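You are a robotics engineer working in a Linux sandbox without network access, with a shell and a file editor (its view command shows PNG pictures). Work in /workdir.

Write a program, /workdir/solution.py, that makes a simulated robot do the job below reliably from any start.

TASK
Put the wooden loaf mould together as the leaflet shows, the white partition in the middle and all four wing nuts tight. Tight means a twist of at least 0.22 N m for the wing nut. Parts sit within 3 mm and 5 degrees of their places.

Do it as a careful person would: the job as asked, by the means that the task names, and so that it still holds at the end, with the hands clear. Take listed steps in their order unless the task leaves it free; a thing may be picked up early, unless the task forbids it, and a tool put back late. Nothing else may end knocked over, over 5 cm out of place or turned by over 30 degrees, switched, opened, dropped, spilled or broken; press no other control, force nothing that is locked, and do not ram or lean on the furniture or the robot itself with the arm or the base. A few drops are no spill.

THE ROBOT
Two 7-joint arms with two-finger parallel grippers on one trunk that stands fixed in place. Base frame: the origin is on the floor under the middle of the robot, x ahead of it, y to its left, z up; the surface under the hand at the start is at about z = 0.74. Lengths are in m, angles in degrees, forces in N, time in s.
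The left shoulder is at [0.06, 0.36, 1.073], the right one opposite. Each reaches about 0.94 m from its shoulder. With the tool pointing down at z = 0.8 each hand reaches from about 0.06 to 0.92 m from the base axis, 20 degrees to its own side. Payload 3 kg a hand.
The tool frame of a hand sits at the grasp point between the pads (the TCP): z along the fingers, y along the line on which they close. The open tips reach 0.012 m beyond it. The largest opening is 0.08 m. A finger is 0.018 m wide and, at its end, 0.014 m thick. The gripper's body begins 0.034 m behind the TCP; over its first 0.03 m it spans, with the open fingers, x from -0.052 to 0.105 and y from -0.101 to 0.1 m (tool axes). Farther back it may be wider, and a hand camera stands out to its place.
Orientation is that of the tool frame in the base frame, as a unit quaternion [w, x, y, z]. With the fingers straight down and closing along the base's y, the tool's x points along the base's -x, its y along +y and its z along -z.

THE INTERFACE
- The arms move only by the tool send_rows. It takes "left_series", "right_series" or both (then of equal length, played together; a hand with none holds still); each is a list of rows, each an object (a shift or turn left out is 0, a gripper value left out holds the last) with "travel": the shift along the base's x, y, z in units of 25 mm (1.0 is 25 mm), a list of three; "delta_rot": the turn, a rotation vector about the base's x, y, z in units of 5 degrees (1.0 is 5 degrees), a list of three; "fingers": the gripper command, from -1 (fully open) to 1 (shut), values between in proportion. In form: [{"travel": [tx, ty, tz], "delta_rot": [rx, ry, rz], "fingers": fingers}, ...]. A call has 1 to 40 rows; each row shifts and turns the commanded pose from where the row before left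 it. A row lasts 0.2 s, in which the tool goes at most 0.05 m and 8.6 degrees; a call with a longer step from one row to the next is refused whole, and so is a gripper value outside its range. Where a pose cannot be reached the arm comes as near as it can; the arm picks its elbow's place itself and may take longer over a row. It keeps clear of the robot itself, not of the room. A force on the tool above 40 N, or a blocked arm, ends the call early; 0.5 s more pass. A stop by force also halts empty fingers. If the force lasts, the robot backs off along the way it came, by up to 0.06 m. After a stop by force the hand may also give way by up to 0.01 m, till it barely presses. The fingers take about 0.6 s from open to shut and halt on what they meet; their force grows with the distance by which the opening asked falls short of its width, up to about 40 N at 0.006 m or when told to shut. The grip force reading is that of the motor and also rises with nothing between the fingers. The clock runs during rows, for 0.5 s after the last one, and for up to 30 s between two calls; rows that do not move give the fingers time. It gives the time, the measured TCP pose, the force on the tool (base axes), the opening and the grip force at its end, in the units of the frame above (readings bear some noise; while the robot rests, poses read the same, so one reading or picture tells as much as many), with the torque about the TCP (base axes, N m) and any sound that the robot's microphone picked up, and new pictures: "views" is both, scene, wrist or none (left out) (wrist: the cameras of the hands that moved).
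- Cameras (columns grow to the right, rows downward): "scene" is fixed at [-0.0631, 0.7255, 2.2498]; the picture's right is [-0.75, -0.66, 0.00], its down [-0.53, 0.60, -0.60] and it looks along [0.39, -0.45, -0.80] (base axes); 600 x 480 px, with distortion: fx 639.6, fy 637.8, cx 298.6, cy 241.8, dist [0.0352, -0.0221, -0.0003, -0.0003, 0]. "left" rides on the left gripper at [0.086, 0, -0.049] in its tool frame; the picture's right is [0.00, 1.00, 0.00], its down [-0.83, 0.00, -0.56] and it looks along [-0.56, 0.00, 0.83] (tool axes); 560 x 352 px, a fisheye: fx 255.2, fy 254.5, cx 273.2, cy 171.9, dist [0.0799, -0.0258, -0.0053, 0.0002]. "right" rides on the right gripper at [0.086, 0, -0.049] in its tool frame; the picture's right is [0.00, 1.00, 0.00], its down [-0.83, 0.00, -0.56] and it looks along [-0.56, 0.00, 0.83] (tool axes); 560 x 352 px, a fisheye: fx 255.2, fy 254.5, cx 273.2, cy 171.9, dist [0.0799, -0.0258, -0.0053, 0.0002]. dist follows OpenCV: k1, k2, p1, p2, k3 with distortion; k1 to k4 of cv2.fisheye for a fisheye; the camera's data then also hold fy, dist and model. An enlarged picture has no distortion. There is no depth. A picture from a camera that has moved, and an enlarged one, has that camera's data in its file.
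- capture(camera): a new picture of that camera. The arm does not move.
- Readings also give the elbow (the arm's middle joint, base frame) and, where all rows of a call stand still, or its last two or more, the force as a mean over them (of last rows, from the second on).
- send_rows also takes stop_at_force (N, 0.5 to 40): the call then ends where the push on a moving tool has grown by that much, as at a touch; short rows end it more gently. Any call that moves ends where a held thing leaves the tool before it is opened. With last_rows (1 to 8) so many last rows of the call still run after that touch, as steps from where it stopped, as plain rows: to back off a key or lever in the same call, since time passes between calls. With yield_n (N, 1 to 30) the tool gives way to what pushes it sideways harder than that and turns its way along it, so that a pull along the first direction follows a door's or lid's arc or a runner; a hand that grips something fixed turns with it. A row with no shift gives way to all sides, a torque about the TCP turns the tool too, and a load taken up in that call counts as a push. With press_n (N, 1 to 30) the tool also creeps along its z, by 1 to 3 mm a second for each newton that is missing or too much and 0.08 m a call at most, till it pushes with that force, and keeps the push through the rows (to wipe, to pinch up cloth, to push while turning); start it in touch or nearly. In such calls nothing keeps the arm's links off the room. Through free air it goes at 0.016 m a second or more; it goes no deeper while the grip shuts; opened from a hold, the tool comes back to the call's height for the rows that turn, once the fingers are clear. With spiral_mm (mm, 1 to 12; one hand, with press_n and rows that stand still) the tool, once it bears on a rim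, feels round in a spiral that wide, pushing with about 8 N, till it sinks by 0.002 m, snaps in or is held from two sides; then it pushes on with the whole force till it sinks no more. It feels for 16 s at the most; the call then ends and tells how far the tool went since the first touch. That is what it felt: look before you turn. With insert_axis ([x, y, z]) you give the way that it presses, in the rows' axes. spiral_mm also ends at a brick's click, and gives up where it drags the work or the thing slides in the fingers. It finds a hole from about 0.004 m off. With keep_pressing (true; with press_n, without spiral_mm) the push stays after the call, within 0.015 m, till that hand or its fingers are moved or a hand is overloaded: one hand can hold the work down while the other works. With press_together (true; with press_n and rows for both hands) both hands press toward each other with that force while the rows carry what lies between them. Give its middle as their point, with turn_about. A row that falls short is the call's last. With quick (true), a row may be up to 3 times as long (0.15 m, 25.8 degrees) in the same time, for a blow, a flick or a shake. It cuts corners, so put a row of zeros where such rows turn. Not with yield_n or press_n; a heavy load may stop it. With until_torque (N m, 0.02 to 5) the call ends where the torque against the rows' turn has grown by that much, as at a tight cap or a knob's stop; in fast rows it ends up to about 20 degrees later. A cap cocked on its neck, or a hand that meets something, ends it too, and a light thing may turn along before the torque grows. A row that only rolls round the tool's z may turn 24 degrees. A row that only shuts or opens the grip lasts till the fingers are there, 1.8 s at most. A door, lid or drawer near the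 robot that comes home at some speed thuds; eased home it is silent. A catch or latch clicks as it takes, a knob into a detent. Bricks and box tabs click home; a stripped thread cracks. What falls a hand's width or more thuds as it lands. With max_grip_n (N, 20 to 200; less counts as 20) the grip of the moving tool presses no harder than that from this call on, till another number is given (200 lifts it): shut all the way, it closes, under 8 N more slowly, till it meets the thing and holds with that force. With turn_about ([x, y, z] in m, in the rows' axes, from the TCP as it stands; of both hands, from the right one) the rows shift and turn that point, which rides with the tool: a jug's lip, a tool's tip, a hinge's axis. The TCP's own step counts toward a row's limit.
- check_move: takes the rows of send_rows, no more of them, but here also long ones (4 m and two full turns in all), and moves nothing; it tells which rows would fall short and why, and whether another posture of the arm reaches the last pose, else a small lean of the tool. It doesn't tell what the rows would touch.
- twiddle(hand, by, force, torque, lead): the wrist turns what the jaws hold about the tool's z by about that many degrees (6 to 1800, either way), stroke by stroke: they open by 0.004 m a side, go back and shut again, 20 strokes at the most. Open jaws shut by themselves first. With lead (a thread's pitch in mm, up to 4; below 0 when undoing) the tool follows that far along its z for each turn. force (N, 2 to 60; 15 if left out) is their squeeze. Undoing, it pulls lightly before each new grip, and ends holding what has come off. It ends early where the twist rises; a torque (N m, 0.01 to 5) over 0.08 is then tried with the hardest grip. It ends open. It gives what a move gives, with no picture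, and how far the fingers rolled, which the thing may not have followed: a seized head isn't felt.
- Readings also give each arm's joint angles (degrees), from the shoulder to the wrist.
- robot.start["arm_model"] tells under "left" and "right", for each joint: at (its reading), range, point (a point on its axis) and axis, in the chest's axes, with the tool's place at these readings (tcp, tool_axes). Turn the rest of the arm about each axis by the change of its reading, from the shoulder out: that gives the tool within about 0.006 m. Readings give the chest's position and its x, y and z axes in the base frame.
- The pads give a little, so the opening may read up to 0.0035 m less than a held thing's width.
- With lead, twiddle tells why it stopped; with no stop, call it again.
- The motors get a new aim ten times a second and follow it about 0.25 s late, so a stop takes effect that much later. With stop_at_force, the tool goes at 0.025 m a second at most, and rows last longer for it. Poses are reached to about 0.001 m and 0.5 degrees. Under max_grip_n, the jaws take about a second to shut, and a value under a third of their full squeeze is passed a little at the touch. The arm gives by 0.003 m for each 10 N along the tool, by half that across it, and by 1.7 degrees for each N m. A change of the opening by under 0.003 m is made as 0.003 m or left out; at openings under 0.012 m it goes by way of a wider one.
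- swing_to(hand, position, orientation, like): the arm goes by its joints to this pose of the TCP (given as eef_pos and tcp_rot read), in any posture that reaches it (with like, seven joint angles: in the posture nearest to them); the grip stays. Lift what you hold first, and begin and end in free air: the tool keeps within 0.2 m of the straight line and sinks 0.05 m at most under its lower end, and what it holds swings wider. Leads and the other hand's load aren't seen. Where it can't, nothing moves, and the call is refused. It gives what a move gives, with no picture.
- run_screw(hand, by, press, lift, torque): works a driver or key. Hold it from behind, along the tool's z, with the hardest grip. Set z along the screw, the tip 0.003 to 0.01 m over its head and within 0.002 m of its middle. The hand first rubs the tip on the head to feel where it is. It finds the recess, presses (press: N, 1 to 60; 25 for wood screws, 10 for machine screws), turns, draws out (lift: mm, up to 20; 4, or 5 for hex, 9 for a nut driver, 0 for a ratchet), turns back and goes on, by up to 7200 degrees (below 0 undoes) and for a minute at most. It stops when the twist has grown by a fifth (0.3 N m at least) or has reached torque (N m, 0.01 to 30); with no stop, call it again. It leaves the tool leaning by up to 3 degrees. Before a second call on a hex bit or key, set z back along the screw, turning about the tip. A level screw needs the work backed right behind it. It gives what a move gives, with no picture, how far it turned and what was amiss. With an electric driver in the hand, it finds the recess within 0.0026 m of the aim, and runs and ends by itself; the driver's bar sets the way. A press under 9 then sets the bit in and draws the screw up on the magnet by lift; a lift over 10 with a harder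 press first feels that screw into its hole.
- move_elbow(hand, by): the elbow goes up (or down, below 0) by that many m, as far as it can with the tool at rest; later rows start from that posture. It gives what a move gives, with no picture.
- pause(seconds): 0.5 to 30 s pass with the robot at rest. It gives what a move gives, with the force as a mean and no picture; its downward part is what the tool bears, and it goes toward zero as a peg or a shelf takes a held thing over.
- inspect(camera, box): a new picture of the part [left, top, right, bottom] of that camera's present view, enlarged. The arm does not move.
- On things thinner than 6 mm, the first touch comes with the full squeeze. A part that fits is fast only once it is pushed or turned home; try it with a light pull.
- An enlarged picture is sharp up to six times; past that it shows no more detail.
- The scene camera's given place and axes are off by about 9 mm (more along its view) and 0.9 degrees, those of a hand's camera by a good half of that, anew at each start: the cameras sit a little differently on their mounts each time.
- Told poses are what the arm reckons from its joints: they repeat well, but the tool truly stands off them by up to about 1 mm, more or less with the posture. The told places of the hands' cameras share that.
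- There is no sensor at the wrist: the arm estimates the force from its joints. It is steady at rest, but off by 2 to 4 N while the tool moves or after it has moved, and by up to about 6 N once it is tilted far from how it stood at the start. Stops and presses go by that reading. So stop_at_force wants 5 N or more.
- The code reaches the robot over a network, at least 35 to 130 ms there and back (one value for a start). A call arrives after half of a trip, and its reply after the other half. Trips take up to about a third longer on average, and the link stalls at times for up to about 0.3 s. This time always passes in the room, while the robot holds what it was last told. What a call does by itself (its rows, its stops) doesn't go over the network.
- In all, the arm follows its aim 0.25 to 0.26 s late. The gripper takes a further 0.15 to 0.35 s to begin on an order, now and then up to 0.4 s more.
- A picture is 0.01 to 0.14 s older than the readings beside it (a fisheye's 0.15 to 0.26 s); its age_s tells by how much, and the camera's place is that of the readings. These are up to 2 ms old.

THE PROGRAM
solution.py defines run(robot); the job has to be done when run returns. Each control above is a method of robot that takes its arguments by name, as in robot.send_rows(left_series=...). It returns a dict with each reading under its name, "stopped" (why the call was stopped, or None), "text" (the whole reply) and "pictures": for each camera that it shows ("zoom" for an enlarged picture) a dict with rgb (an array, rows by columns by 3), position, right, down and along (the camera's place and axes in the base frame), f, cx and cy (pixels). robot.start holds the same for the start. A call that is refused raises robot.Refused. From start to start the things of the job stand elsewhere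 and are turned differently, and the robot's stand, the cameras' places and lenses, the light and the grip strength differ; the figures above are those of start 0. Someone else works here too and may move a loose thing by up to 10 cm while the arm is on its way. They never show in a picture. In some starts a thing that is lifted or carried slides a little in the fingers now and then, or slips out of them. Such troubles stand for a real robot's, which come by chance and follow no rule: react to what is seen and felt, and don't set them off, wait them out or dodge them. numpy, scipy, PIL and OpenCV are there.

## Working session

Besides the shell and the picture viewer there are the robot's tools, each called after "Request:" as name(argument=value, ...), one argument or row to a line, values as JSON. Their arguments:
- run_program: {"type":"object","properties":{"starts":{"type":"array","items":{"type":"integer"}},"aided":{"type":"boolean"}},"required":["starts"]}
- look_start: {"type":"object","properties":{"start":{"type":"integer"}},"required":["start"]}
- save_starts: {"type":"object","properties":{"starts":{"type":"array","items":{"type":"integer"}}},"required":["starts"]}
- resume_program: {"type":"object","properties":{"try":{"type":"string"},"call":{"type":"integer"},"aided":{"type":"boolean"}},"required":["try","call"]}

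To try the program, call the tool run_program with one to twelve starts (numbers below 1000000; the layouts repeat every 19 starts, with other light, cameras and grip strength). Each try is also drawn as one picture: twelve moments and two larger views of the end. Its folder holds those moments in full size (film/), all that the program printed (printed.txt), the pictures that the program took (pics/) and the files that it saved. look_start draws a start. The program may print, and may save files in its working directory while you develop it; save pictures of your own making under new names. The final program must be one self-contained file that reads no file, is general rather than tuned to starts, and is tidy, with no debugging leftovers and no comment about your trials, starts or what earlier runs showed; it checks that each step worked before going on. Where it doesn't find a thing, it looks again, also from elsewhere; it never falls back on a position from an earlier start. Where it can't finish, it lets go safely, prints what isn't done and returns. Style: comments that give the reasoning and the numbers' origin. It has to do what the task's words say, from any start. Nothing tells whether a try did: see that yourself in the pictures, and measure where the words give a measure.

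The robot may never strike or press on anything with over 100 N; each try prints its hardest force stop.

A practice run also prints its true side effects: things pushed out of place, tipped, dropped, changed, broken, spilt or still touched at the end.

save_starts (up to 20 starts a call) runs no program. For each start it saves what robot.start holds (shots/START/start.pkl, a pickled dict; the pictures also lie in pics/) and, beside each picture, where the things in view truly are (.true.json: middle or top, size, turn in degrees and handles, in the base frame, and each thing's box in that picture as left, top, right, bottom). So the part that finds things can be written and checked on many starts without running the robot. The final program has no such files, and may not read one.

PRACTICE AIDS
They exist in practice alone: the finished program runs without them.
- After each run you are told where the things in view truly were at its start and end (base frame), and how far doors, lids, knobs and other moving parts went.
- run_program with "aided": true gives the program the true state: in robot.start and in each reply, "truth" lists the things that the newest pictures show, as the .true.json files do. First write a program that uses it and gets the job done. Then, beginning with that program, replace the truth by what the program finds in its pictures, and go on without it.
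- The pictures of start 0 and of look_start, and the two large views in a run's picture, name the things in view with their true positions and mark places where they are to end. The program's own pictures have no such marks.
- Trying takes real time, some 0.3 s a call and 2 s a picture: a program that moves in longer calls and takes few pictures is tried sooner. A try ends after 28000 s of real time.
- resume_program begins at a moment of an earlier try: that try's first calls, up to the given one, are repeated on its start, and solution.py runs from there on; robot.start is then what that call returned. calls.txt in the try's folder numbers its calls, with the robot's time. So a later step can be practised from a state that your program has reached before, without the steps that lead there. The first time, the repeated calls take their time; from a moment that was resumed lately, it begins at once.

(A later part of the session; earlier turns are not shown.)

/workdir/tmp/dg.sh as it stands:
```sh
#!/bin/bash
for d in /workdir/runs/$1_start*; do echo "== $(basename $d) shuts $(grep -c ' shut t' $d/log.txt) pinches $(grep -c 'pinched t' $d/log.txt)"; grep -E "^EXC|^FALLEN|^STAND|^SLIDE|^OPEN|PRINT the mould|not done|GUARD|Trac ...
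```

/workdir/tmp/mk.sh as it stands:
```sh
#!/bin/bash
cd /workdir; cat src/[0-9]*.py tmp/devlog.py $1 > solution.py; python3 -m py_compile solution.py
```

```bash
cd /workdir && head -60 runs/033_start5/log.txt | cut -c1-200; grep -n "def best_shift" -A95 src/55_right.py
```

```text
CHECKPOINT pre2 t 194.4
   travel t 200.9 [0.33,0.52,1.08] top 1.09 off 0.3 0.3 elbow 0.05 sunk 0.01 q7 7
   travel t 239 [0.33,0.52,1.08] top 1.11 off 0.3 0.3 elbow 0.04 sunk 0.01 q7 5
mould [0.6992,0.0582,0.7401] 0.5936
   in place side 0.6385
   in place side 0.6831
   search [3.8,3.2,2.5,2.4,2.4,1.8,1.7,1.7,1.3,1.2,1.1,1.1]
      fallen [0.6779,0.211 ,0.7605] [ 0.03, 0.84,-0.54] 0.5107 758
      fallen [0.6772,0.2154,0.7675] [ 0.12, 0.83,-0.54] 0.4375 831
      fallen [0.6768,0.2165,0.7711] [ 0.18, 0.87,-0.47] 0.403 842
      fallen [0.6763,0.2172,0.7722] [-0.17, 0.78, 0.61] 0.3579 879
      fallen [0.6777,0.208 ,0.7518] [ 0.01, 0.96,-0.26] 0.4732 618
      fallen [0.9119,0.1066,0.7906] [0.13,0.34,0.93] 0.3222 961
      fallen [0.7085,0.2048,0.7587] [-0.01, 0.85,-0.52] 0.3912 633
      fallen [0.6685,0.225 ,0.7556] [ 0.44, 0.9 ,-0.01] 0.4584 538
      fallen [0.9095,0.0838,0.7808] [-0.35, 0.84, 0.42] 0.2857 892
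      fallen [0.6851,0.1381,0.7668] [-0.24, 0.96,-0.12] 0.2668 639
      fallen [0.6995,0.1466,0.7819] [-0.03, 0.98,-0.19] 0.3161 534
      fallen [0.6753,0.151 ,0.7801] [ 0.01, 0.99,-0.15] 0.3394 701
      fallen [0.7004,0.1598,0.8983] [ 0.03,-0.03, 1.  ] 0.1473 831
      fallen [0.6774,0.2155,0.7675] [ 0.12, 0.83,-0.54] 0.4384 834
      fallen [0.677 ,0.2161,0.7682] [ 0.09, 0.86,-0.5 ] 0.4427 824
      fallen [0.6782,0.2127,0.7678] [ 0.14, 0.81,-0.57] 0.4323 821
      fallen [0.6772,0.2157,0.7682] [ 0.11, 0.83,-0.55] 0.4367 838
      fallen [0.677 ,0.2158,0.7681] [ 0.1 , 0.86,-0.51] 0.4427 824
      fallen [0.6777,0.2145,0.7663] [ 0.11, 0.8 ,-0.59] 0.4604 845
      fallen [0.678 ,0.2155,0.7663] [ 0.11, 0.77,-0.63] 0.4488 868
      fallen [0.6767,0.2162,0.7688] [ 0.11, 0.86,-0.5 ] 0.4444 826
      fallen [0.676 ,0.2167,0.7696] [ 0.07, 0.88,-0.47] 0.416 813
      fallen [0.6787,0.2156,0.7678] [ 0.01, 0.86,-0.5 ] 0.4626 809
      fallen [0.6772,0.2161,0.7678] [ 0.09, 0.87,-0.49] 0.4446 821
      fallen [0.6754,0.2174,0.7706] [ 0.08, 0.9 ,-0.43] 0.388 869
      fallen [0.6774,0.2162,0.7658] [ 0.04, 0.88,-0.47] 0.4191 801
      fallen [0.6781,0.2165,0.7693] [ 0.01, 0.89,-0.46] 0.453 808
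      fallen [0.6778,0.2157,0.7668] [ 0.12, 0.79,-0.61] 0.4314 853

found base [0.6992,0.0582,0.7401] 93.86 1 
found side [0.6471,0.0547,0.7564] -86.14 1 
found side [0.7508,0.0617,0.7578] 93.86 1 
found leaflet [0.9194,0.0797,0.829 ] -87.4 1 
found end wall [ 0.701 ,-0.3112, 0.7456] 176.6 0.6487 
found end wall [ 0.7058,-0.2404, 0.7457] 177 0.6183 
found board [0.6581,0.3576,0.74  ] -3.39 0.6773 
found board [ 0.6656,-0.2341, 0.74  ] -3.341 0.6576
   truth {'name': 'grooved side', 'centre': [0.752, 0.062, 0.79], 'yaw': 94.0, 'tilt': 0, 'foot_top_z': [0.757, 0.823]}
   truth {'name': 'end wall', 'centre': [0.678, 0.214, 0.763], 'yaw': 79.0, 'tilt': 52, 'foot_top_z': [0.739, 0.788]}
   truth {'name': 'grooved side', 'centre': [0.647, 0.055, 0.79], 'yaw': -86.0, 'tilt': 0, 'foot_top_z': [0.757, 0.823]}
   truth {'name': 'end wall', 'centre': [0.706, -0.242, 0.779], 'yaw': -93.0, 'tilt': 0, 'foot_top_z': [0.746, 0.812]}
   truth {'name': 'loaf partition', 'centre': [0.702, -0.311, 0.779], 'yaw': -93.0, 'tilt': 0, 'foot_top_z': [0.746, 0.812]}
EXC carry_on > _sv2 > _survey1 > survey > g > find_parts > find_parts: not all the wooden parts were found
TROUBLE 1 t 273
PRINT not all the wooden parts were found; looking again
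CHECKPOINT pre3 t 272.9
   travel t 300.6 [ 0.33,-0.52, 1.08] top 1.11 off 0.4 0.2 elbow 0.01 sunk 0.00 q7 2
   travel t 340.4 [0.33,0.52,1.08] top 1.12 off 0.6 0.2 elbow 0.01 sunk 0.00 q7 2
mould [0.6992,0.0582,0.7401] 0.5981
   in place side 0.6568
   in place side 0.6811
   search [3.1,2.6,2.2,1.8,1.7,1.5,1.3,1.2,1.1,1.1,1.1,1. ]
      fallen [0.678 ,0.2105,0.7601] [ 0.03, 0.86,-0.51] 0.5384 804
```

```bash
cd /workdir && cp -r src tmp/src_034 && tmp/mk.sh tmp/e0.py && wc -l solution.py
```

```text
2591 solution.py
```

Request:
run_program(
  starts=[200,201,202,203,204,205,206,207,208,209,210,211],
)

```text
start 200: the program ran to its end; ended at 2439 s after 1411 calls; force stops 1, the hardest at 40 N; side effects: none; picture: runs/035_start200/film.png
truly, at the start (base frame, m): studded base board middle [0.622, -0.049, 0.786], turned 89.0 degrees; grooved side middle [0.463, 0.14, 0.779], turned -113.0 degrees; end wall middle [0.614, 0.29, 0.779], turned -90.0 degrees; grooved side middle [0.602, -0.286, 0.779], turned -13.0 degrees; end wall middle [0.624, -0.37, 0.779], turned -103.0 degrees; loaf partition middle [0.609, -0.438, 0.779], turned -103.0 degrees; wing nut middle [0.707, 0.279, 0.752], turned 21.0 degrees; wing nut middle [0.703, 0.329, 0.752], turned 153.0 degrees; wing nut middle [0.455, -0.161, 0.746], turned -19.0 degrees; wing nut middle [0.533, -0.377, 0.752], turned 30.0 degrees; left mould parts board middle [0.574, 0.26, 0.749], turned -90.0 degrees; right mould parts board middle [0.586, -0.356, 0.749], turned -103.0 degrees
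truly, at the end (base frame, m): studded base board middle [0.621, -0.049, 0.786], turned 88.0 degrees; grooved side middle [0.568, -0.049, 0.79], turned -92.0 degrees; end wall middle [0.622, 0.046, 0.79], turned -92.0 degrees; grooved side middle [0.674, -0.052, 0.79], turned 88.0 degrees; end wall middle [0.619, -0.146, 0.79], turned 88.0 degrees; loaf partition middle [0.621, -0.051, 0.79], turned 88.0 degrees; wing nut middle [0.676, 0.067, 0.833], turned 180.0 degrees; wing nut middle [0.572, 0.07, 0.833], turned -47.0 degrees; wing nut middle [0.669, -0.169, 0.833], turned -22.0 degrees; wing nut middle [0.565, -0.166, 0.833], turned -11.0 degrees

start 201: the program ran to its end; ended at 1850 s after 1064 calls; force stops 0; side effects: none; picture: runs/035_start201/film.png
truly, at the start (base frame, m): studded base board middle [0.613, 0.072, 0.786], turned -96.0 degrees; grooved side middle [0.589, 0.257, 0.779], turned -3.0 degrees; end wall middle [0.58, 0.394, 0.779], turned -88.0 degrees; grooved side middle [0.512, -0.2, 0.779], turned -178.0 degrees; end wall middle [0.588, -0.248, 0.779], turned -85.0 degrees; loaf partition middle [0.594, -0.318, 0.779], turned -85.0 degrees; wing nut middle [0.583, 0.353, 0.752], turned -24.0 degrees; wing nut middle [0.381, 0.462, 0.748], turned 85.0 degrees; wing nut middle [0.406, -0.309, 0.752], turned 99.0 degrees; wing nut middle [0.688, -0.314, 0.752], turned 36.0 degrees; left mould parts board middle [0.541, 0.363, 0.749], turned -88.0 degrees; right mould parts board middle [0.548, -0.247, 0.749], turned -85.0 degrees
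truly, at the end (base frame, m): studded base board middle [0.612, 0.071, 0.786], turned -96.0 degrees; grooved side middle [0.663, 0.065, 0.79], turned 84.0 degrees; end wall middle [0.622, 0.166, 0.79], turned -96.0 degrees; grooved side middle [0.56, 0.075, 0.79], turned -96.0 degrees; end wall middle [0.601, -0.025, 0.79], turned 84.0 degrees; loaf partition middle [0.611, 0.07, 0.79], turned 84.0 degrees; wing nut middle [0.675, 0.183, 0.833], turned 165.0 degrees; wing nut middle [0.572, 0.193, 0.833], turned 124.0 degrees; wing nut middle [0.548, -0.041, 0.833], turned 88.0 degrees; wing nut middle [0.651, -0.052, 0.833], turned 77.0 degrees; left mould parts board middle [0.541, 0.364, 0.749], turned -89.0 degrees

start 202: the program ran to its end; ended at 2071 s after 1125 calls; force stops 0; side effects: none; picture: runs/035_start202/film.png
truly, at the start (base frame, m): studded base board middle [0.654, 0.07, 0.786], turned -80.0 degrees; grooved side middle [0.592, 0.279, 0.779], turned 11.0 degrees; end wall middle [0.661, 0.421, 0.779], turned -82.0 degrees; grooved side middle [0.486, -0.301, 0.779], turned -89.0 degrees; end wall middle [0.647, -0.241, 0.779], turned -80.0 degrees; loaf partition middle [0.659, -0.31, 0.779], turned -80.0 degrees; wing nut middle [0.731, 0.37, 0.752], turned 48.0 degrees; wing nut middle [0.47, 0.402, 0.751], turned -161.0 degrees; wing nut middle [0.564, -0.134, 0.749], turned -155.0 degrees; wing nut middle [0.566, -0.291, 0.752], turned 108.0 degrees; right mould parts board middle [0.607, -0.243, 0.749], turned -80.0 degrees; left mould parts board middle [0.626, 0.386, 0.749], turned -82.0 degrees
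truly, at the end (base frame, m): studded base board middle [0.652, 0.069, 0.786], turned -81.0 degrees; grooved side middle [0.704, 0.076, 0.79], turned 99.0 degrees; end wall middle [0.637, 0.162, 0.79], turned 99.0 degrees; grooved side middle [0.6, 0.059, 0.79], turned -81.0 degrees; end wall middle [0.668, -0.027, 0.79], turned 99.0 degrees; loaf partition middle [0.652, 0.067, 0.79], turned 99.0 degrees; wing nut middle [0.685, 0.193, 0.833], turned 179.0 degrees; wing nut middle [0.582, 0.177, 0.833], turned 100.0 degrees; wing nut middle [0.62, -0.056, 0.833], turned 68.0 degrees; wing nut middle [0.723, -0.04, 0.833], turned -10.0 degrees

start 203: the program ran to its end; ended at 1689 s after 936 calls; force stops 1, the hardest at 40 N; side effects: none; picture: runs/035_start203/film.png
truly, at the start (base frame, m): studded base board middle [0.678, 0.002, 0.786], turned -10.0 degrees; grooved side middle [0.604, 0.239, 0.779], turned 176.0 degrees; end wall middle [0.725, 0.356, 0.779], turned -96.0 degrees; grooved side middle [0.615, -0.192, 0.779], turned 5.0 degrees; end wall middle [0.662, -0.265, 0.779], turned -85.0 degrees; loaf partition middle [0.668, -0.334, 0.779], turned -85.0 degrees; wing nut middle [0.637, 0.385, 0.752], turned 58.0 degrees; wing nut middle [0.785, 0.391, 0.752], turned 133.0 degrees; wing nut middle [0.509, -0.292, 0.752], turned 82.0 degrees; wing nut middle [0.523, -0.337, 0.756], turned -10.0 degrees; left mould parts board middle [0.682, 0.331, 0.749], turned -96.0 degrees; right mould parts board middle [0.622, -0.263, 0.749], turned -85.0 degrees
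truly, at the end (base frame, m): studded base board middle [0.639, 0.008, 0.786], turned -11.0 degrees; grooved side middle [0.648, 0.06, 0.79], turned 169.0 degrees; end wall middle [0.544, 0.028, 0.79], turned -11.0 degrees; grooved side middle [0.628, -0.043, 0.79], turned -11.0 degrees; end wall middle [0.732, -0.01, 0.79], turned -11.0 degrees; loaf partition middle [0.637, 0.007, 0.79], turned -11.0 degrees; wing nut middle [0.533, 0.082, 0.833], turned -112.0 degrees; wing nut middle [0.765, 0.036, 0.833], turned -106.0 degrees; wing nut middle [0.513, -0.02, 0.833], turned -120.0 degrees; wing nut middle [0.744, -0.066, 0.833], turned -27.0 degrees

start 204: the program ran to its end; ended at 1758 s after 983 calls; force stops 0; side effects: none; picture: runs/035_start204/film.png
truly, at the start (base frame, m): studded base board middle [0.579, -0.022, 0.786], turned 165.0 degrees; grooved side middle [0.669, 0.232, 0.779], turned 3.0 degrees; end wall middle [0.618, 0.268, 0.779], turned -86.0 degrees; grooved side middle [0.531, -0.294, 0.779], turned 13.0 degrees; end wall middle [0.587, -0.36, 0.779], turned -77.0 degrees; loaf partition middle [0.603, -0.428, 0.779], turned -77.0 degrees; wing nut middle [0.707, 0.301, 0.752], turned 120.0 degrees; wing nut middle [0.573, 0.336, 0.752], turned 170.0 degrees; wing nut middle [0.383, -0.38, 0.748], turned -111.0 degrees; wing nut middle [0.405, -0.473, 0.746], turned 59.0 degrees; right mould parts board middle [0.547, -0.364, 0.749], turned -77.0 degrees; left mould parts board middle [0.58, 0.235, 0.749], turned -86.0 degrees
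truly, at the end (base frame, m): studded base board middle [0.578, -0.023, 0.786], turned 165.0 degrees; grooved side middle [0.59, 0.028, 0.79], turned 165.0 degrees; end wall middle [0.484, 0.003, 0.79], turned 165.0 degrees; grooved side middle [0.563, -0.074, 0.79], turned -15.0 degrees; end wall middle [0.669, -0.049, 0.79], turned -15.0 degrees; loaf partition middle [0.576, -0.023, 0.79], turned -15.0 degrees; wing nut middle [0.705, -0.003, 0.833], turned -135.0 degrees; wing nut middle [0.477, 0.057, 0.833], turned 152.0 degrees; wing nut middle [0.45, -0.043, 0.833], turned -119.0 degrees; wing nut middle [0.678, -0.104, 0.833], turned -24.0 degrees; right mould parts board middle [0.548, -0.365, 0.749], turned -77.0 degrees

start 205: the program ran to its end; ended at 2061 s after 1192 calls; force stops 0; side effects: none; picture: runs/035_start205/film.png
truly, at the start (base frame, m): studded base board middle [0.53, 0.144, 0.786], turned 14.0 degrees; grooved side middle [0.491, 0.339, 0.779], turned -168.0 degrees; end wall middle [0.56, 0.444, 0.779], turned -81.0 degrees; grooved side middle [0.504, -0.122, 0.779], turned 11.0 degrees; end wall middle [0.508, -0.198, 0.779], turned -81.0 degrees; loaf partition middle [0.519, -0.268, 0.779], turned -81.0 degrees; wing nut middle [0.366, 0.374, 0.746], turned 158.0 degrees; wing nut middle [0.469, 0.432, 0.752], turned -28.0 degrees; wing nut middle [0.347, -0.246, 0.752], turned 15.0 degrees; wing nut middle [0.385, -0.314, 0.752], turned -155.0 degrees; left mould parts board middle [0.525, 0.408, 0.749], turned -81.0 degrees; right mould parts board middle [0.468, -0.2, 0.749], turned -81.0 degrees; loaf mould leaflet middle [0.848, 0.067, 0.873], turned -88.0 degrees
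truly, at the end (base frame, m): studded base board middle [0.529, 0.145, 0.786], turned 13.0 degrees; grooved side middle [0.516, 0.196, 0.79], turned -167.0 degrees; end wall middle [0.621, 0.168, 0.79], turned 13.0 degrees; grooved side middle [0.54, 0.093, 0.79], turned 13.0 degrees; end wall middle [0.435, 0.122, 0.79], turned -167.0 degrees; loaf partition middle [0.528, 0.144, 0.79], turned -167.0 degrees; wing nut middle [0.367, 0.375, 0.747], turned 158.0 degrees; wing nut middle [0.632, 0.222, 0.833], turned 92.0 degrees; wing nut middle [0.426, 0.067, 0.833], turned 179.0 degrees; wing nut middle [0.487, -0.068, 0.746], turned 36.0 degrees; left mould parts board middle [0.525, 0.409, 0.749], turned -81.0 degrees

start 206: the program ran to its end; ended at 1645 s after 887 calls; force stops 0; side effects: none; picture: runs/035_start206/film.png
truly, at the start (base frame, m): studded base board middle [0.68, 0.014, 0.786], turned 173.0 degrees; grooved side middle [0.685, 0.323, 0.779], turned 23.0 degrees; end wall middle [0.682, 0.432, 0.779], turned -67.0 degrees; grooved side middle [0.661, -0.175, 0.779], turned -8.0 degrees; end wall middle [0.69, -0.257, 0.779], turned -98.0 degrees; loaf partition middle [0.68, -0.326, 0.779], turned -98.0 degrees; wing nut middle [0.563, 0.343, 0.756], turned 13.0 degrees; wing nut middle [0.764, 0.463, 0.752], turned 3.0 degrees; wing nut middle [0.534, -0.206, 0.752], turned -118.0 degrees; wing nut middle [0.539, -0.334, 0.752], turned -9.0 degrees; right mould parts board middle [0.651, -0.246, 0.749], turned -98.0 degrees; left mould parts board middle [0.657, 0.389, 0.749], turned -67.0 degrees
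truly, at the end (base frame, m): studded base board middle [0.638, 0.022, 0.786], turned 174.0 degrees; grooved side middle [0.642, 0.074, 0.79], turned 174.0 degrees; end wall middle [0.732, 0.012, 0.79], turned -6.0 degrees; grooved side middle [0.631, -0.03, 0.79], turned -6.0 degrees; end wall middle [0.541, 0.03, 0.79], turned -6.0 degrees; loaf partition middle [0.636, 0.022, 0.79], turned 174.0 degrees; wing nut middle [0.526, 0.086, 0.833], turned -14.0 degrees; wing nut middle [0.76, 0.061, 0.833], turned -102.0 degrees; wing nut middle [0.515, -0.018, 0.833], turned -160.0 degrees; wing nut middle [0.75, -0.042, 0.833], turned -13.0 degrees

start 207: the program ran to its end; ended at 1649 s after 914 calls; force stops 0; side effects: none; picture: runs/035_start207/film.png
truly, at the start (base frame, m): studded base board middle [0.674, -0.002, 0.786], turned -26.0 degrees; grooved side middle [0.676, 0.209, 0.779], turned -1.0 degrees; end wall middle [0.719, 0.311, 0.779], turned -91.0 degrees; grooved side middle [0.676, -0.205, 0.779], turned -7.0 degrees; end wall middle [0.706, -0.287, 0.779], turned -97.0 degrees; loaf partition middle [0.697, -0.356, 0.779], turned -97.0 degrees; wing nut middle [0.633, 0.327, 0.752], turned 53.0 degrees; wing nut middle [0.67, 0.388, 0.752], turned -16.0 degrees; wing nut middle [0.506, -0.266, 0.747], turned 157.0 degrees; wing nut middle [0.554, -0.328, 0.756], turned -22.0 degrees; right mould parts board middle [0.666, -0.277, 0.749], turned -97.0 degrees; left mould parts board middle [0.678, 0.281, 0.749], turned -91.0 degrees
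truly, at the end (base frame, m): studded base board middle [0.636, -0.023, 0.786], turned -26.0 degrees; grooved side middle [0.658, 0.024, 0.79], turned 153.0 degrees; end wall middle [0.55, 0.021, 0.79], turned 154.0 degrees; grooved side middle [0.612, -0.07, 0.79], turned -27.0 degrees; end wall middle [0.72, -0.067, 0.79], turned 154.0 degrees; loaf partition middle [0.635, -0.023, 0.79], turned 154.0 degrees; wing nut middle [0.507, -0.017, 0.833], turned 147.0 degrees; wing nut middle [0.554, 0.076, 0.833], turned 52.0 degrees; wing nut middle [0.765, -0.029, 0.833], turned -17.0 degrees; wing nut middle [0.719, -0.123, 0.833], turned -29.0 degrees

start 208: the program ran to its end; ended at 1576 s after 854 calls; force stops 0; side effects: none; picture: runs/035_start208/film.png
truly, at the start (base frame, m): studded base board middle [0.608, 0.086, 0.786], turned 86.0 degrees; grooved side middle [0.582, 0.359, 0.779], turned 179.0 degrees; end wall middle [0.523, 0.439, 0.779], turned -89.0 degrees; grooved side middle [0.461, -0.13, 0.779], turned 5.0 degrees; end wall middle [0.507, -0.203, 0.779], turned -85.0 degrees; loaf partition middle [0.512, -0.273, 0.779], turned -85.0 degrees; wing nut middle [0.372, 0.299, 0.751], turned 22.0 degrees; wing nut middle [0.377, 0.499, 0.752], turned 145.0 degrees; wing nut middle [0.361, -0.205, 0.756], turned 10.0 degrees; wing nut middle [0.367, -0.259, 0.752], turned 18.0 degrees; left mould parts board middle [0.483, 0.409, 0.749], turned -89.0 degrees; loaf mould leaflet middle [0.835, 0.009, 0.873], turned -92.0 degrees; right mould parts board middle [0.467, -0.201, 0.749], turned -85.0 degrees
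truly, at the end (base frame, m): studded base board middle [0.581, 0.088, 0.786], turned 86.0 degrees; grooved side middle [0.633, 0.083, 0.79], turned 86.0 degrees; end wall middle [0.589, 0.183, 0.79], turned 86.0 degrees; grooved side middle [0.529, 0.091, 0.79], turned -94.0 degrees; end wall middle [0.574, -0.009, 0.79], turned -94.0 degrees; loaf partition middle [0.58, 0.087, 0.79], turned -94.0 degrees; wing nut middle [0.538, 0.209, 0.833], turned -112.0 degrees; wing nut middle [0.642, 0.202, 0.833], turned 98.0 degrees; wing nut middle [0.521, -0.026, 0.833], turned 1.0 degrees; wing nut middle [0.625, -0.033, 0.833], turned -101.0 degrees; left mould parts board middle [0.483, 0.409, 0.749], turned -89.0 degrees

start 209: the program ran to its end; ended at 2244 s after 1341 calls; force stops 0; side effects: none; picture: runs/035_start209/film.png
truly, at the start (base frame, m): studded base board middle [0.628, -0.056, 0.786], turned -35.0 degrees; grooved side middle [0.619, 0.203, 0.779], turned -7.0 degrees; end wall middle [0.671, 0.299, 0.779], turned -97.0 degrees; grooved side middle [0.64, -0.276, 0.779], turned -6.0 degrees; end wall middle [0.671, -0.357, 0.779], turned -96.0 degrees; loaf partition middle [0.663, -0.427, 0.779], turned -96.0 degrees; wing nut middle [0.751, 0.263, 0.752], turned 167.0 degrees; wing nut middle [0.664, 0.386, 0.749], turned -172.0 degrees; wing nut middle [0.495, -0.311, 0.752], turned -62.0 degrees; wing nut middle [0.741, -0.371, 0.752], turned -90.0 degrees; left mould parts board middle [0.627, 0.274, 0.749], turned -97.0 degrees; right mould parts board middle [0.632, -0.348, 0.749], turned -96.0 degrees; loaf mould leaflet middle [0.929, -0.064, 0.873], turned -89.0 degrees
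truly, at the end (base frame, m): studded base board middle [0.612, -0.057, 0.786], turned -36.0 degrees; grooved side middle [0.642, -0.014, 0.79], turned 144.0 degrees; end wall middle [0.534, 0.001, 0.79], turned 144.0 degrees; grooved side middle [0.581, -0.1, 0.79], turned -36.0 degrees; end wall middle [0.688, -0.114, 0.79], turned -36.0 degrees; loaf partition middle [0.612, -0.056, 0.79], turned -36.0 degrees; wing nut middle [0.547, 0.054, 0.833], turned -129.0 degrees; wing nut middle [0.486, -0.031, 0.833], turned -50.0 degrees; wing nut middle [0.678, -0.168, 0.833], turned -24.0 degrees; wing nut middle [0.739, -0.084, 0.833], turned 139.0 degrees

start 210: the program ran to its end; ended at 1564 s after 871 calls; force stops 0; side effects: none; picture: runs/035_start210/film.png
truly, at the start (base frame, m): studded base board middle [0.715, 0.079, 0.786], turned -97.0 degrees; grooved side middle [0.674, 0.306, 0.779], turned -4.0 degrees; end wall middle [0.722, 0.405, 0.779], turned -94.0 degrees; grooved side middle [0.636, -0.142, 0.779], turned 3.0 degrees; end wall middle [0.68, -0.217, 0.779], turned -87.0 degrees; loaf partition middle [0.683, -0.287, 0.779], turned -87.0 degrees; wing nut middle [0.761, 0.454, 0.752], turned -58.0 degrees; wing nut middle [0.659, 0.484, 0.752], turned 180.0 degrees; wing nut middle [0.498, -0.202, 0.752], turned -42.0 degrees; wing nut middle [0.561, -0.219, 0.752], turned -133.0 degrees; left mould parts board middle [0.679, 0.378, 0.749], turned -94.0 degrees; right mould parts board middle [0.64, -0.214, 0.749], turned -87.0 degrees
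truly, at the end (base frame, m): studded base board middle [0.714, 0.078, 0.786], turned -97.0 degrees; grooved side middle [0.766, 0.071, 0.79], turned 83.0 degrees; end wall middle [0.725, 0.173, 0.79], turned 83.0 degrees; grooved side middle [0.661, 0.083, 0.79], turned -97.0 degrees; end wall middle [0.702, -0.018, 0.79], turned -97.0 degrees; loaf partition middle [0.713, 0.077, 0.79], turned -97.0 degrees; wing nut middle [0.779, 0.189, 0.833], turned 104.0 degrees; wing nut middle [0.676, 0.201, 0.833], turned 105.0 degrees; wing nut middle [0.648, -0.033, 0.833], turned 82.0 degrees; wing nut middle [0.751, -0.045, 0.833], turned 75.0 degrees

start 211: the program ran to its end; ended at 1652 s after 886 calls; force stops 0; side effects: none; picture: runs/035_start211/film.png
truly, at the start (base frame, m): studded base board middle [0.62, -0.03, 0.786], turned -90.0 degrees; grooved side middle [0.623, 0.2, 0.779], turned -162.0 degrees; end wall middle [0.608, 0.303, 0.779], turned -90.0 degrees; grooved side middle [0.739, -0.252, 0.779], turned 83.0 degrees; end wall middle [0.64, -0.329, 0.779], turned -95.0 degrees; loaf partition middle [0.634, -0.399, 0.779], turned -95.0 degrees; wing nut middle [0.433, 0.304, 0.752], turned 175.0 degrees; wing nut middle [0.609, 0.354, 0.752], turned -83.0 degrees; wing nut middle [0.646, -0.226, 0.752], turned -68.0 degrees; wing nut middle [0.529, -0.422, 0.751], turned 17.0 degrees; left mould parts board middle [0.568, 0.273, 0.749], turned -90.0 degrees; right mould parts board middle [0.6, -0.321, 0.749], turned -95.0 degrees
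truly, at the end (base frame, m): studded base board middle [0.619, -0.03, 0.786], turned -90.0 degrees; grooved side middle [0.566, -0.031, 0.79], turned -90.0 degrees; end wall middle [0.618, 0.065, 0.79], turned -90.0 degrees; grooved side middle [0.67, -0.031, 0.79], turned 90.0 degrees; end wall middle [0.617, -0.127, 0.79], turned 90.0 degrees; loaf partition middle [0.617, -0.032, 0.79], turned 90.0 degrees; wing nut middle [0.567, 0.088, 0.833], turned 85.0 degrees; wing nut middle [0.671, 0.087, 0.833], turned -94.0 degrees; wing nut middle [0.67, -0.149, 0.833], turned -15.0 degrees; wing nut middle [0.566, -0.148, 0.833], turned 75.0 degrees
```

```bash
cd /workdir; for d in runs/035_*; do echo "== $d: $(tail -1 $d/printed.txt)"; done; tmp/dg.sh 035 | cut -c1-220
```

```text
== runs/035_start200: 
== runs/035_start201: 
== runs/035_start202: 
== runs/035_start203: 
== runs/035_start204: 
== runs/035_start205: 
== runs/035_start206: 
== runs/035_start207: 
== runs/035_start208: 
== runs/035_start209: 
== runs/035_start210: 
== runs/035_start211: 
== 035_start200 shuts 5 pinches 14
! put_nut.turn_over.set_down.come_down.travel.line.send.g.call: the nut slipped out of the fingers
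! put_nut.study: a nut is not where it seemed to be
! put_nut.screw_on.onto_stud.stand_over.travel.line.send.g.call: the nut slipped out of the fingers
! put_nut.screw_on.turn_over.set_down.come_down.line.send.g.call: the nut slipped out of the fingers
T6.201 ! put_nut.turn_over.set_down.come_down.travel.line.send.g.call: the nut slipped out of the fingers
! put_nut.screw_on.pinch.shift.line.send.g.call: the nut slipped out of the fingers
T6.292 T6.2 ! put_nut.turn_over.set_down.come_down.line.send.g.call: the nut slipped out of the fingers
T6.196 PRINT the mould is put together
== 035_start201 shuts 5 pinches 9
T6.333 T6.293 T6.207 T6.246 PRINT the mould is put together
== 035_start202 shuts 6 pinches 11
! put_next.put_side.travel.line.send.g.call: the side slipped out of the fingers
T6.321 ! put_nut.turn_over.set_down.come_down.travel.line.send.g.call: the nut slipped out of the fingers
T6.253 T6.229 ! put_nut.screw_on.onto_stud.stand_over.travel.line.send.g.call: the nut slipped out of the fingers
T6.285 PRINT the mould is put together
== 035_start203 shuts 6 pinches 10
T6.235 ! put_nut.study: a nut is not where it seemed to be
T6.253 T6.244 T6.208 PRINT the mould is put together
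== 035_start204 shuts 5 pinches 14
T6.238 T6.224 T6.224 T6.262 PRINT the mould is put together
== 035_start205 shuts 6 pinches 7
! put_next.take.shift.line.send.g.call: the side slipped out of the fingers
T6.248 T6.289 ! put_nut.screw_on.onto_stud.stand_over.travel.line.send.g.call: the nut slipped out of the fingers
! put_nut.study: there is no room to look at a nut
! put_nut.study: there is no room to look at a nut
! put_nut.study: there is no room to look at a nut
! put_nut.study: there is no room to look at a nut
! put_nut.study: there is no room to look at a nut
! put_nut.study: there is no room to look at a nut
! put_nut.study: there is no room to look at a nut
! put_nut.study: there is no room to look at a nut
PRINT not done: 2 nuts not tight
== 035_start206 shuts 7 pinches 8
! put_next.take.shift.line.send.g.call: the partition slipped out of the fingers
T6.18 T6.227 T6.221 T6.215 PRINT the mould is put together
== 035_start207 shuts 6 pinches 9
T6.285 T6.244 T6.203 T6.253 PRINT the mould is put together
== 035_start208 shuts 6 pinches 8
T6.211 T6.254 T6.246 T6.25 PRINT the mould is put together
== 035_start209 shuts 7 pinches 13
! put_next.take.shift.line.send.g.call: the end wall slipped out of the fingers
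T6.22 ! put_nut.turn_over.pinch.shift.line.send.g.call: the nut slipped out of the fingers
! put_nut.turn_over.set_down.come_down.line.send.g.call: the nut slipped out of the fingers
T6.288 ! put_nut.turn_over.pinch.shift.line.send.g.call: the nut slipped out of the fingers
T6.295 T6.266 PRINT the mould is put together
== 035_start210 shuts 5 pinches 10
T6.205 T6.225 T6.228 T6.197 PRINT the mould is put together
== 035_start211 shuts 5 pinches 12
T6.26 T6.254 T6.211 T6.213 PRINT the mould is put together
```

```bash
cd /workdir && grep -n -i -E "40 N|overload|force on|blocked" runs/035_start200/log.txt runs/035_start203/log.txt | cut -c1-300; grep -n "slipped" runs/035_start205/log.txt; tail -120 runs/035_start205/log.txt | cut -c1-200
```

```text
24:EXC carry_on > put_next > take > shift > line > send > g > call: the side slipped out of the fingers
26:PRINT the side slipped out of the fingers; looking again
383:EXC carry_on > put_nut > screw_on > onto_stud > stand_over > travel > line > send > g > call: the nut slipped out of the fingers
385:PRINT the nut slipped out of the fingers; looking again
found leaflet [0.8151,0.0388,0.8531] -87.79 1 
found board [0.5251,0.4082,0.74  ] 8.859 0.7439 
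found board [ 0.4679,-0.2004, 0.74  ] 8.989 0.6862
spots [([0.49, -0.072], 0.26), ([0.372, 0.372], 0.24), ([0.412, 0.454], 0.14), ([0.364, -0.212], 0.13), ([0.376, -0.28], 0.11), ([0.424, 0.386], 0.11), ([0.498, -0.27], 0.08)]
CHECKPOINT nuts7 t 1668
NUT [ 0.49 ,-0.072, 0.742] [ 0.118,-0.052, 0.083] left 1668
EXC carry_on > put_nut > study: there is no room to look at a nut
TROUBLE 6 t 1668
PRINT there is no room to look at a nut; looking again
CHECKPOINT npre8 t 1668
   travel t 1685 [ 0.33,-0.52, 1.08] top 1.11 off 0.4 0.1 elbow 0.01 sunk 0.00 q7 2
   travel t 1725 [0.33,0.52,1.08] top 1.11 off 0.4 0.3 elbow 0.02 sunk 0.00 q7 2
mould [0.5279,0.1439,0.7396] 0.6328
   in place side 0.6955
   in place side 0.6985
   in place partition 0.7843
   in place end wall 0.7815
   in place end wall 0.6917

found base [0.5279,0.1439,0.7396] 13.28 0.6235 
found side [0.516 ,0.1945,0.7566] -166.7 0.7338 
found side [0.5398,0.0933,0.7567] 13.28 0.7228 
found partition [0.5279,0.1439,0.7566] 103.3 0.6784 
found end wall [0.4345,0.1218,0.7565] 103.3 0.676 
found end wall [0.6213,0.1659,0.7567] 103.3 0.6693 
found nut [0.6307,0.2216,0.8227] 13.28 1 
found nut [0.4249,0.0662,0.8225] 13.28 1 
found leaflet [0.8151,0.0388,0.8531] -87.79 1 
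found board [0.5251,0.4082,0.74  ] 8.864 0.7408 
found board [ 0.4679,-0.2003, 0.74  ] 8.982 0.6788
spots [([0.49, -0.072], 0.25), ([0.372, 0.374], 0.23), ([0.412, 0.454], 0.13), ([0.424, 0.386], 0.12), ([0.366, -0.212], 0.11), ([0.376, -0.282], 0.1), ([0.538, 0.438], 0.08)]
CHECKPOINT nuts8 t 1762
NUT [ 0.49 ,-0.072, 0.742] [ 0.118,-0.052, 0.083] left 1762
EXC carry_on > put_nut > study: there is no room to look at a nut
TROUBLE 7 t 1762
PRINT there is no room to look at a nut; looking again
CHECKPOINT npre9 t 1762
   travel t 1779 [ 0.33,-0.52, 1.08] top 1.11 off 0.5 0.2 elbow 0.04 sunk 0.01 q7 5
   travel t 1821 [0.33,0.52,1.08] top 1.12 off 0.4 0.1 elbow 0.01 sunk 0.00 q7 1
mould [0.5279,0.1435,0.7396] 0.6311
   in place side 0.6875
   in place side 0.7049
   in place partition 0.7575
   in place end wall 0.7832
   in place end wall 0.7422

found base [0.5279,0.1435,0.7396] 13.27 0.6235 
found side [0.5159,0.1941,0.7564] -166.7 0.7338 
found side [0.5398,0.0929,0.7567] 13.27 0.7228 
found partition [0.5278,0.1435,0.7566] 103.3 0.6784 
found end wall [0.4344,0.1215,0.7564] 103.3 0.676 
found end wall [0.6213,0.1656,0.7567] 103.3 0.6693 
found nut [0.6306,0.2214,0.8225] 13.27 1 
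found nut [0.4248,0.066 ,0.8226] 13.27 1 
found leaflet [0.8151,0.0388,0.8531] -87.79 1 
found board [0.525 ,0.4082,0.74  ] 8.843 0.7434 
found board [ 0.4678,-0.2005, 0.74  ] 9.027 0.6897
spots [([0.49, -0.072], 0.27), ([0.372, 0.37], 0.23), ([0.412, 0.454], 0.14), ([0.364, -0.212], 0.13), ([0.424, 0.384], 0.12), ([0.376, -0.28], 0.11), ([0.498, -0.27], 0.08)]
CHECKPOINT nuts9 t 1857
NUT [ 0.49 ,-0.072, 0.742] [ 0.118,-0.052, 0.083] left 1857
EXC carry_on > put_nut > study: there is no room to look at a nut
TROUBLE 8 t 1857
PRINT there is no room to look at a nut; looking again
CHECKPOINT npre10 t 1857
   travel t 1875 [ 0.33,-0.52, 1.08] top 1.12 off 0.5 0.2 elbow 0.01 sunk 0.00 q7 2
   travel t 1917 [0.33,0.52,1.08] top 1.11 off 0.7 0.1 elbow 0.01 sunk 0.00 q7 2
mould [0.5278,0.1436,0.7396] 0.6364
   in place side 0.7074
   in place side 0.7116
   in place partition 0.7454
   in place end wall 0.788
   in place end wall 0.7092

found base [0.5278,0.1436,0.7396] 13.19 0.6235 
found side [0.5159,0.1943,0.7565] -166.8 0.7338 
found side [0.5396,0.093 ,0.7567] 13.19 0.7228 
found partition [0.5278,0.1436,0.7566] 103.2 0.6784 
found end wall [0.4343,0.1217,0.7565] 103.2 0.676 
found end wall [0.6213,0.1655,0.7567] 103.2 0.6693 
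found nut [0.6307,0.2213,0.8226] 13.19 1 
found nut [0.4247,0.0662,0.8226] 13.19 1 
found leaflet [0.8151,0.0388,0.8531] -87.79 1 
found board [0.525 ,0.4082,0.74  ] 8.874 0.7467 
found board [ 0.4679,-0.2004, 0.74  ] 8.99 0.6898
spots [([0.49, -0.072], 0.26), ([0.372, 0.372], 0.24), ([0.412, 0.454], 0.14), ([0.364, -0.212], 0.13), ([0.424, 0.386], 0.11), ([0.376, -0.28], 0.11), ([0.538, 0.442], 0.08)]
CHECKPOINT nuts10 t 1953
NUT [ 0.49 ,-0.072, 0.742] [ 0.118,-0.052, 0.083] left 1953
EXC carry_on > put_nut > study: there is no room to look at a nut
TROUBLE 9 t 1953
PRINT there is no room to look at a nut; looking again
CHECKPOINT npre11 t 1953
   travel t 1970 [ 0.33,-0.52, 1.08] top 1.11 off 0.4 0.2 elbow 0.01 sunk 0.00 q7 2
   travel t 2010 [0.33,0.52,1.08] top 1.11 off 0.3 0.2 elbow 0.01 sunk 0.00 q7 2
mould [0.5279,0.1438,0.7395] 0.6337
   in place side 0.6947
   in place side 0.7052
   in place partition 0.7695
   in place end wall 0.7889
   in place end wall 0.6847

found base [0.5279,0.1438,0.7395] 13.29 0.6235 
found side [0.5159,0.1944,0.7565] -166.7 0.7338 
found side [0.5398,0.0932,0.7566] 13.29 0.7228 
found partition [0.5279,0.1438,0.7565] 103.3 0.6784 
found end wall [0.4344,0.1218,0.7563] 103.3 0.676 
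found end wall [0.6213,0.1659,0.7568] 103.3 0.6693 
found nut [0.6306,0.2216,0.8228] 13.29 1 
found nut [0.4248,0.0661,0.8223] 13.29 1 
found leaflet [0.8151,0.0388,0.8531] -87.79 1 
found board [0.525 ,0.4083,0.74  ] 8.853 0.7417 
found board [ 0.4679,-0.2004, 0.74  ] 9.001 0.6828
spots [([0.49, -0.072], 0.26), ([0.374, 0.374], 0.23), ([0.414, 0.454], 0.13), ([0.366, -0.212], 0.12), ([0.424, 0.386], 0.11), ([0.376, -0.282], 0.1), ([0.498, -0.27], 0.08)]
CHECKPOINT nuts11 t 2045
NUT [ 0.49 ,-0.072, 0.742] [ 0.118,-0.052, 0.083] left 2045
EXC carry_on > put_nut > study: there is no room to look at a nut
TROUBLE 10 t 2045
PRINT there is no room to look at a nut; looking again
   travel t 2061 [ 0.33,-0.52, 1.08] top 1.11 off 0.7 0.1 elbow 0.01 sunk 0.00 q7 2
PRINT not done: 2 nuts not tight
CPU 202 wall 2807 {'find_parts': 141, 'search': 17, 'fit_nut': 13, 'best_way': 8, 'route': 6, 'call': 2, 'look': 2, 'calibrate': 2, 'resting_place': 1, 'turning_grip': 1, 'find_stud': 1, 'roll_room': 
```

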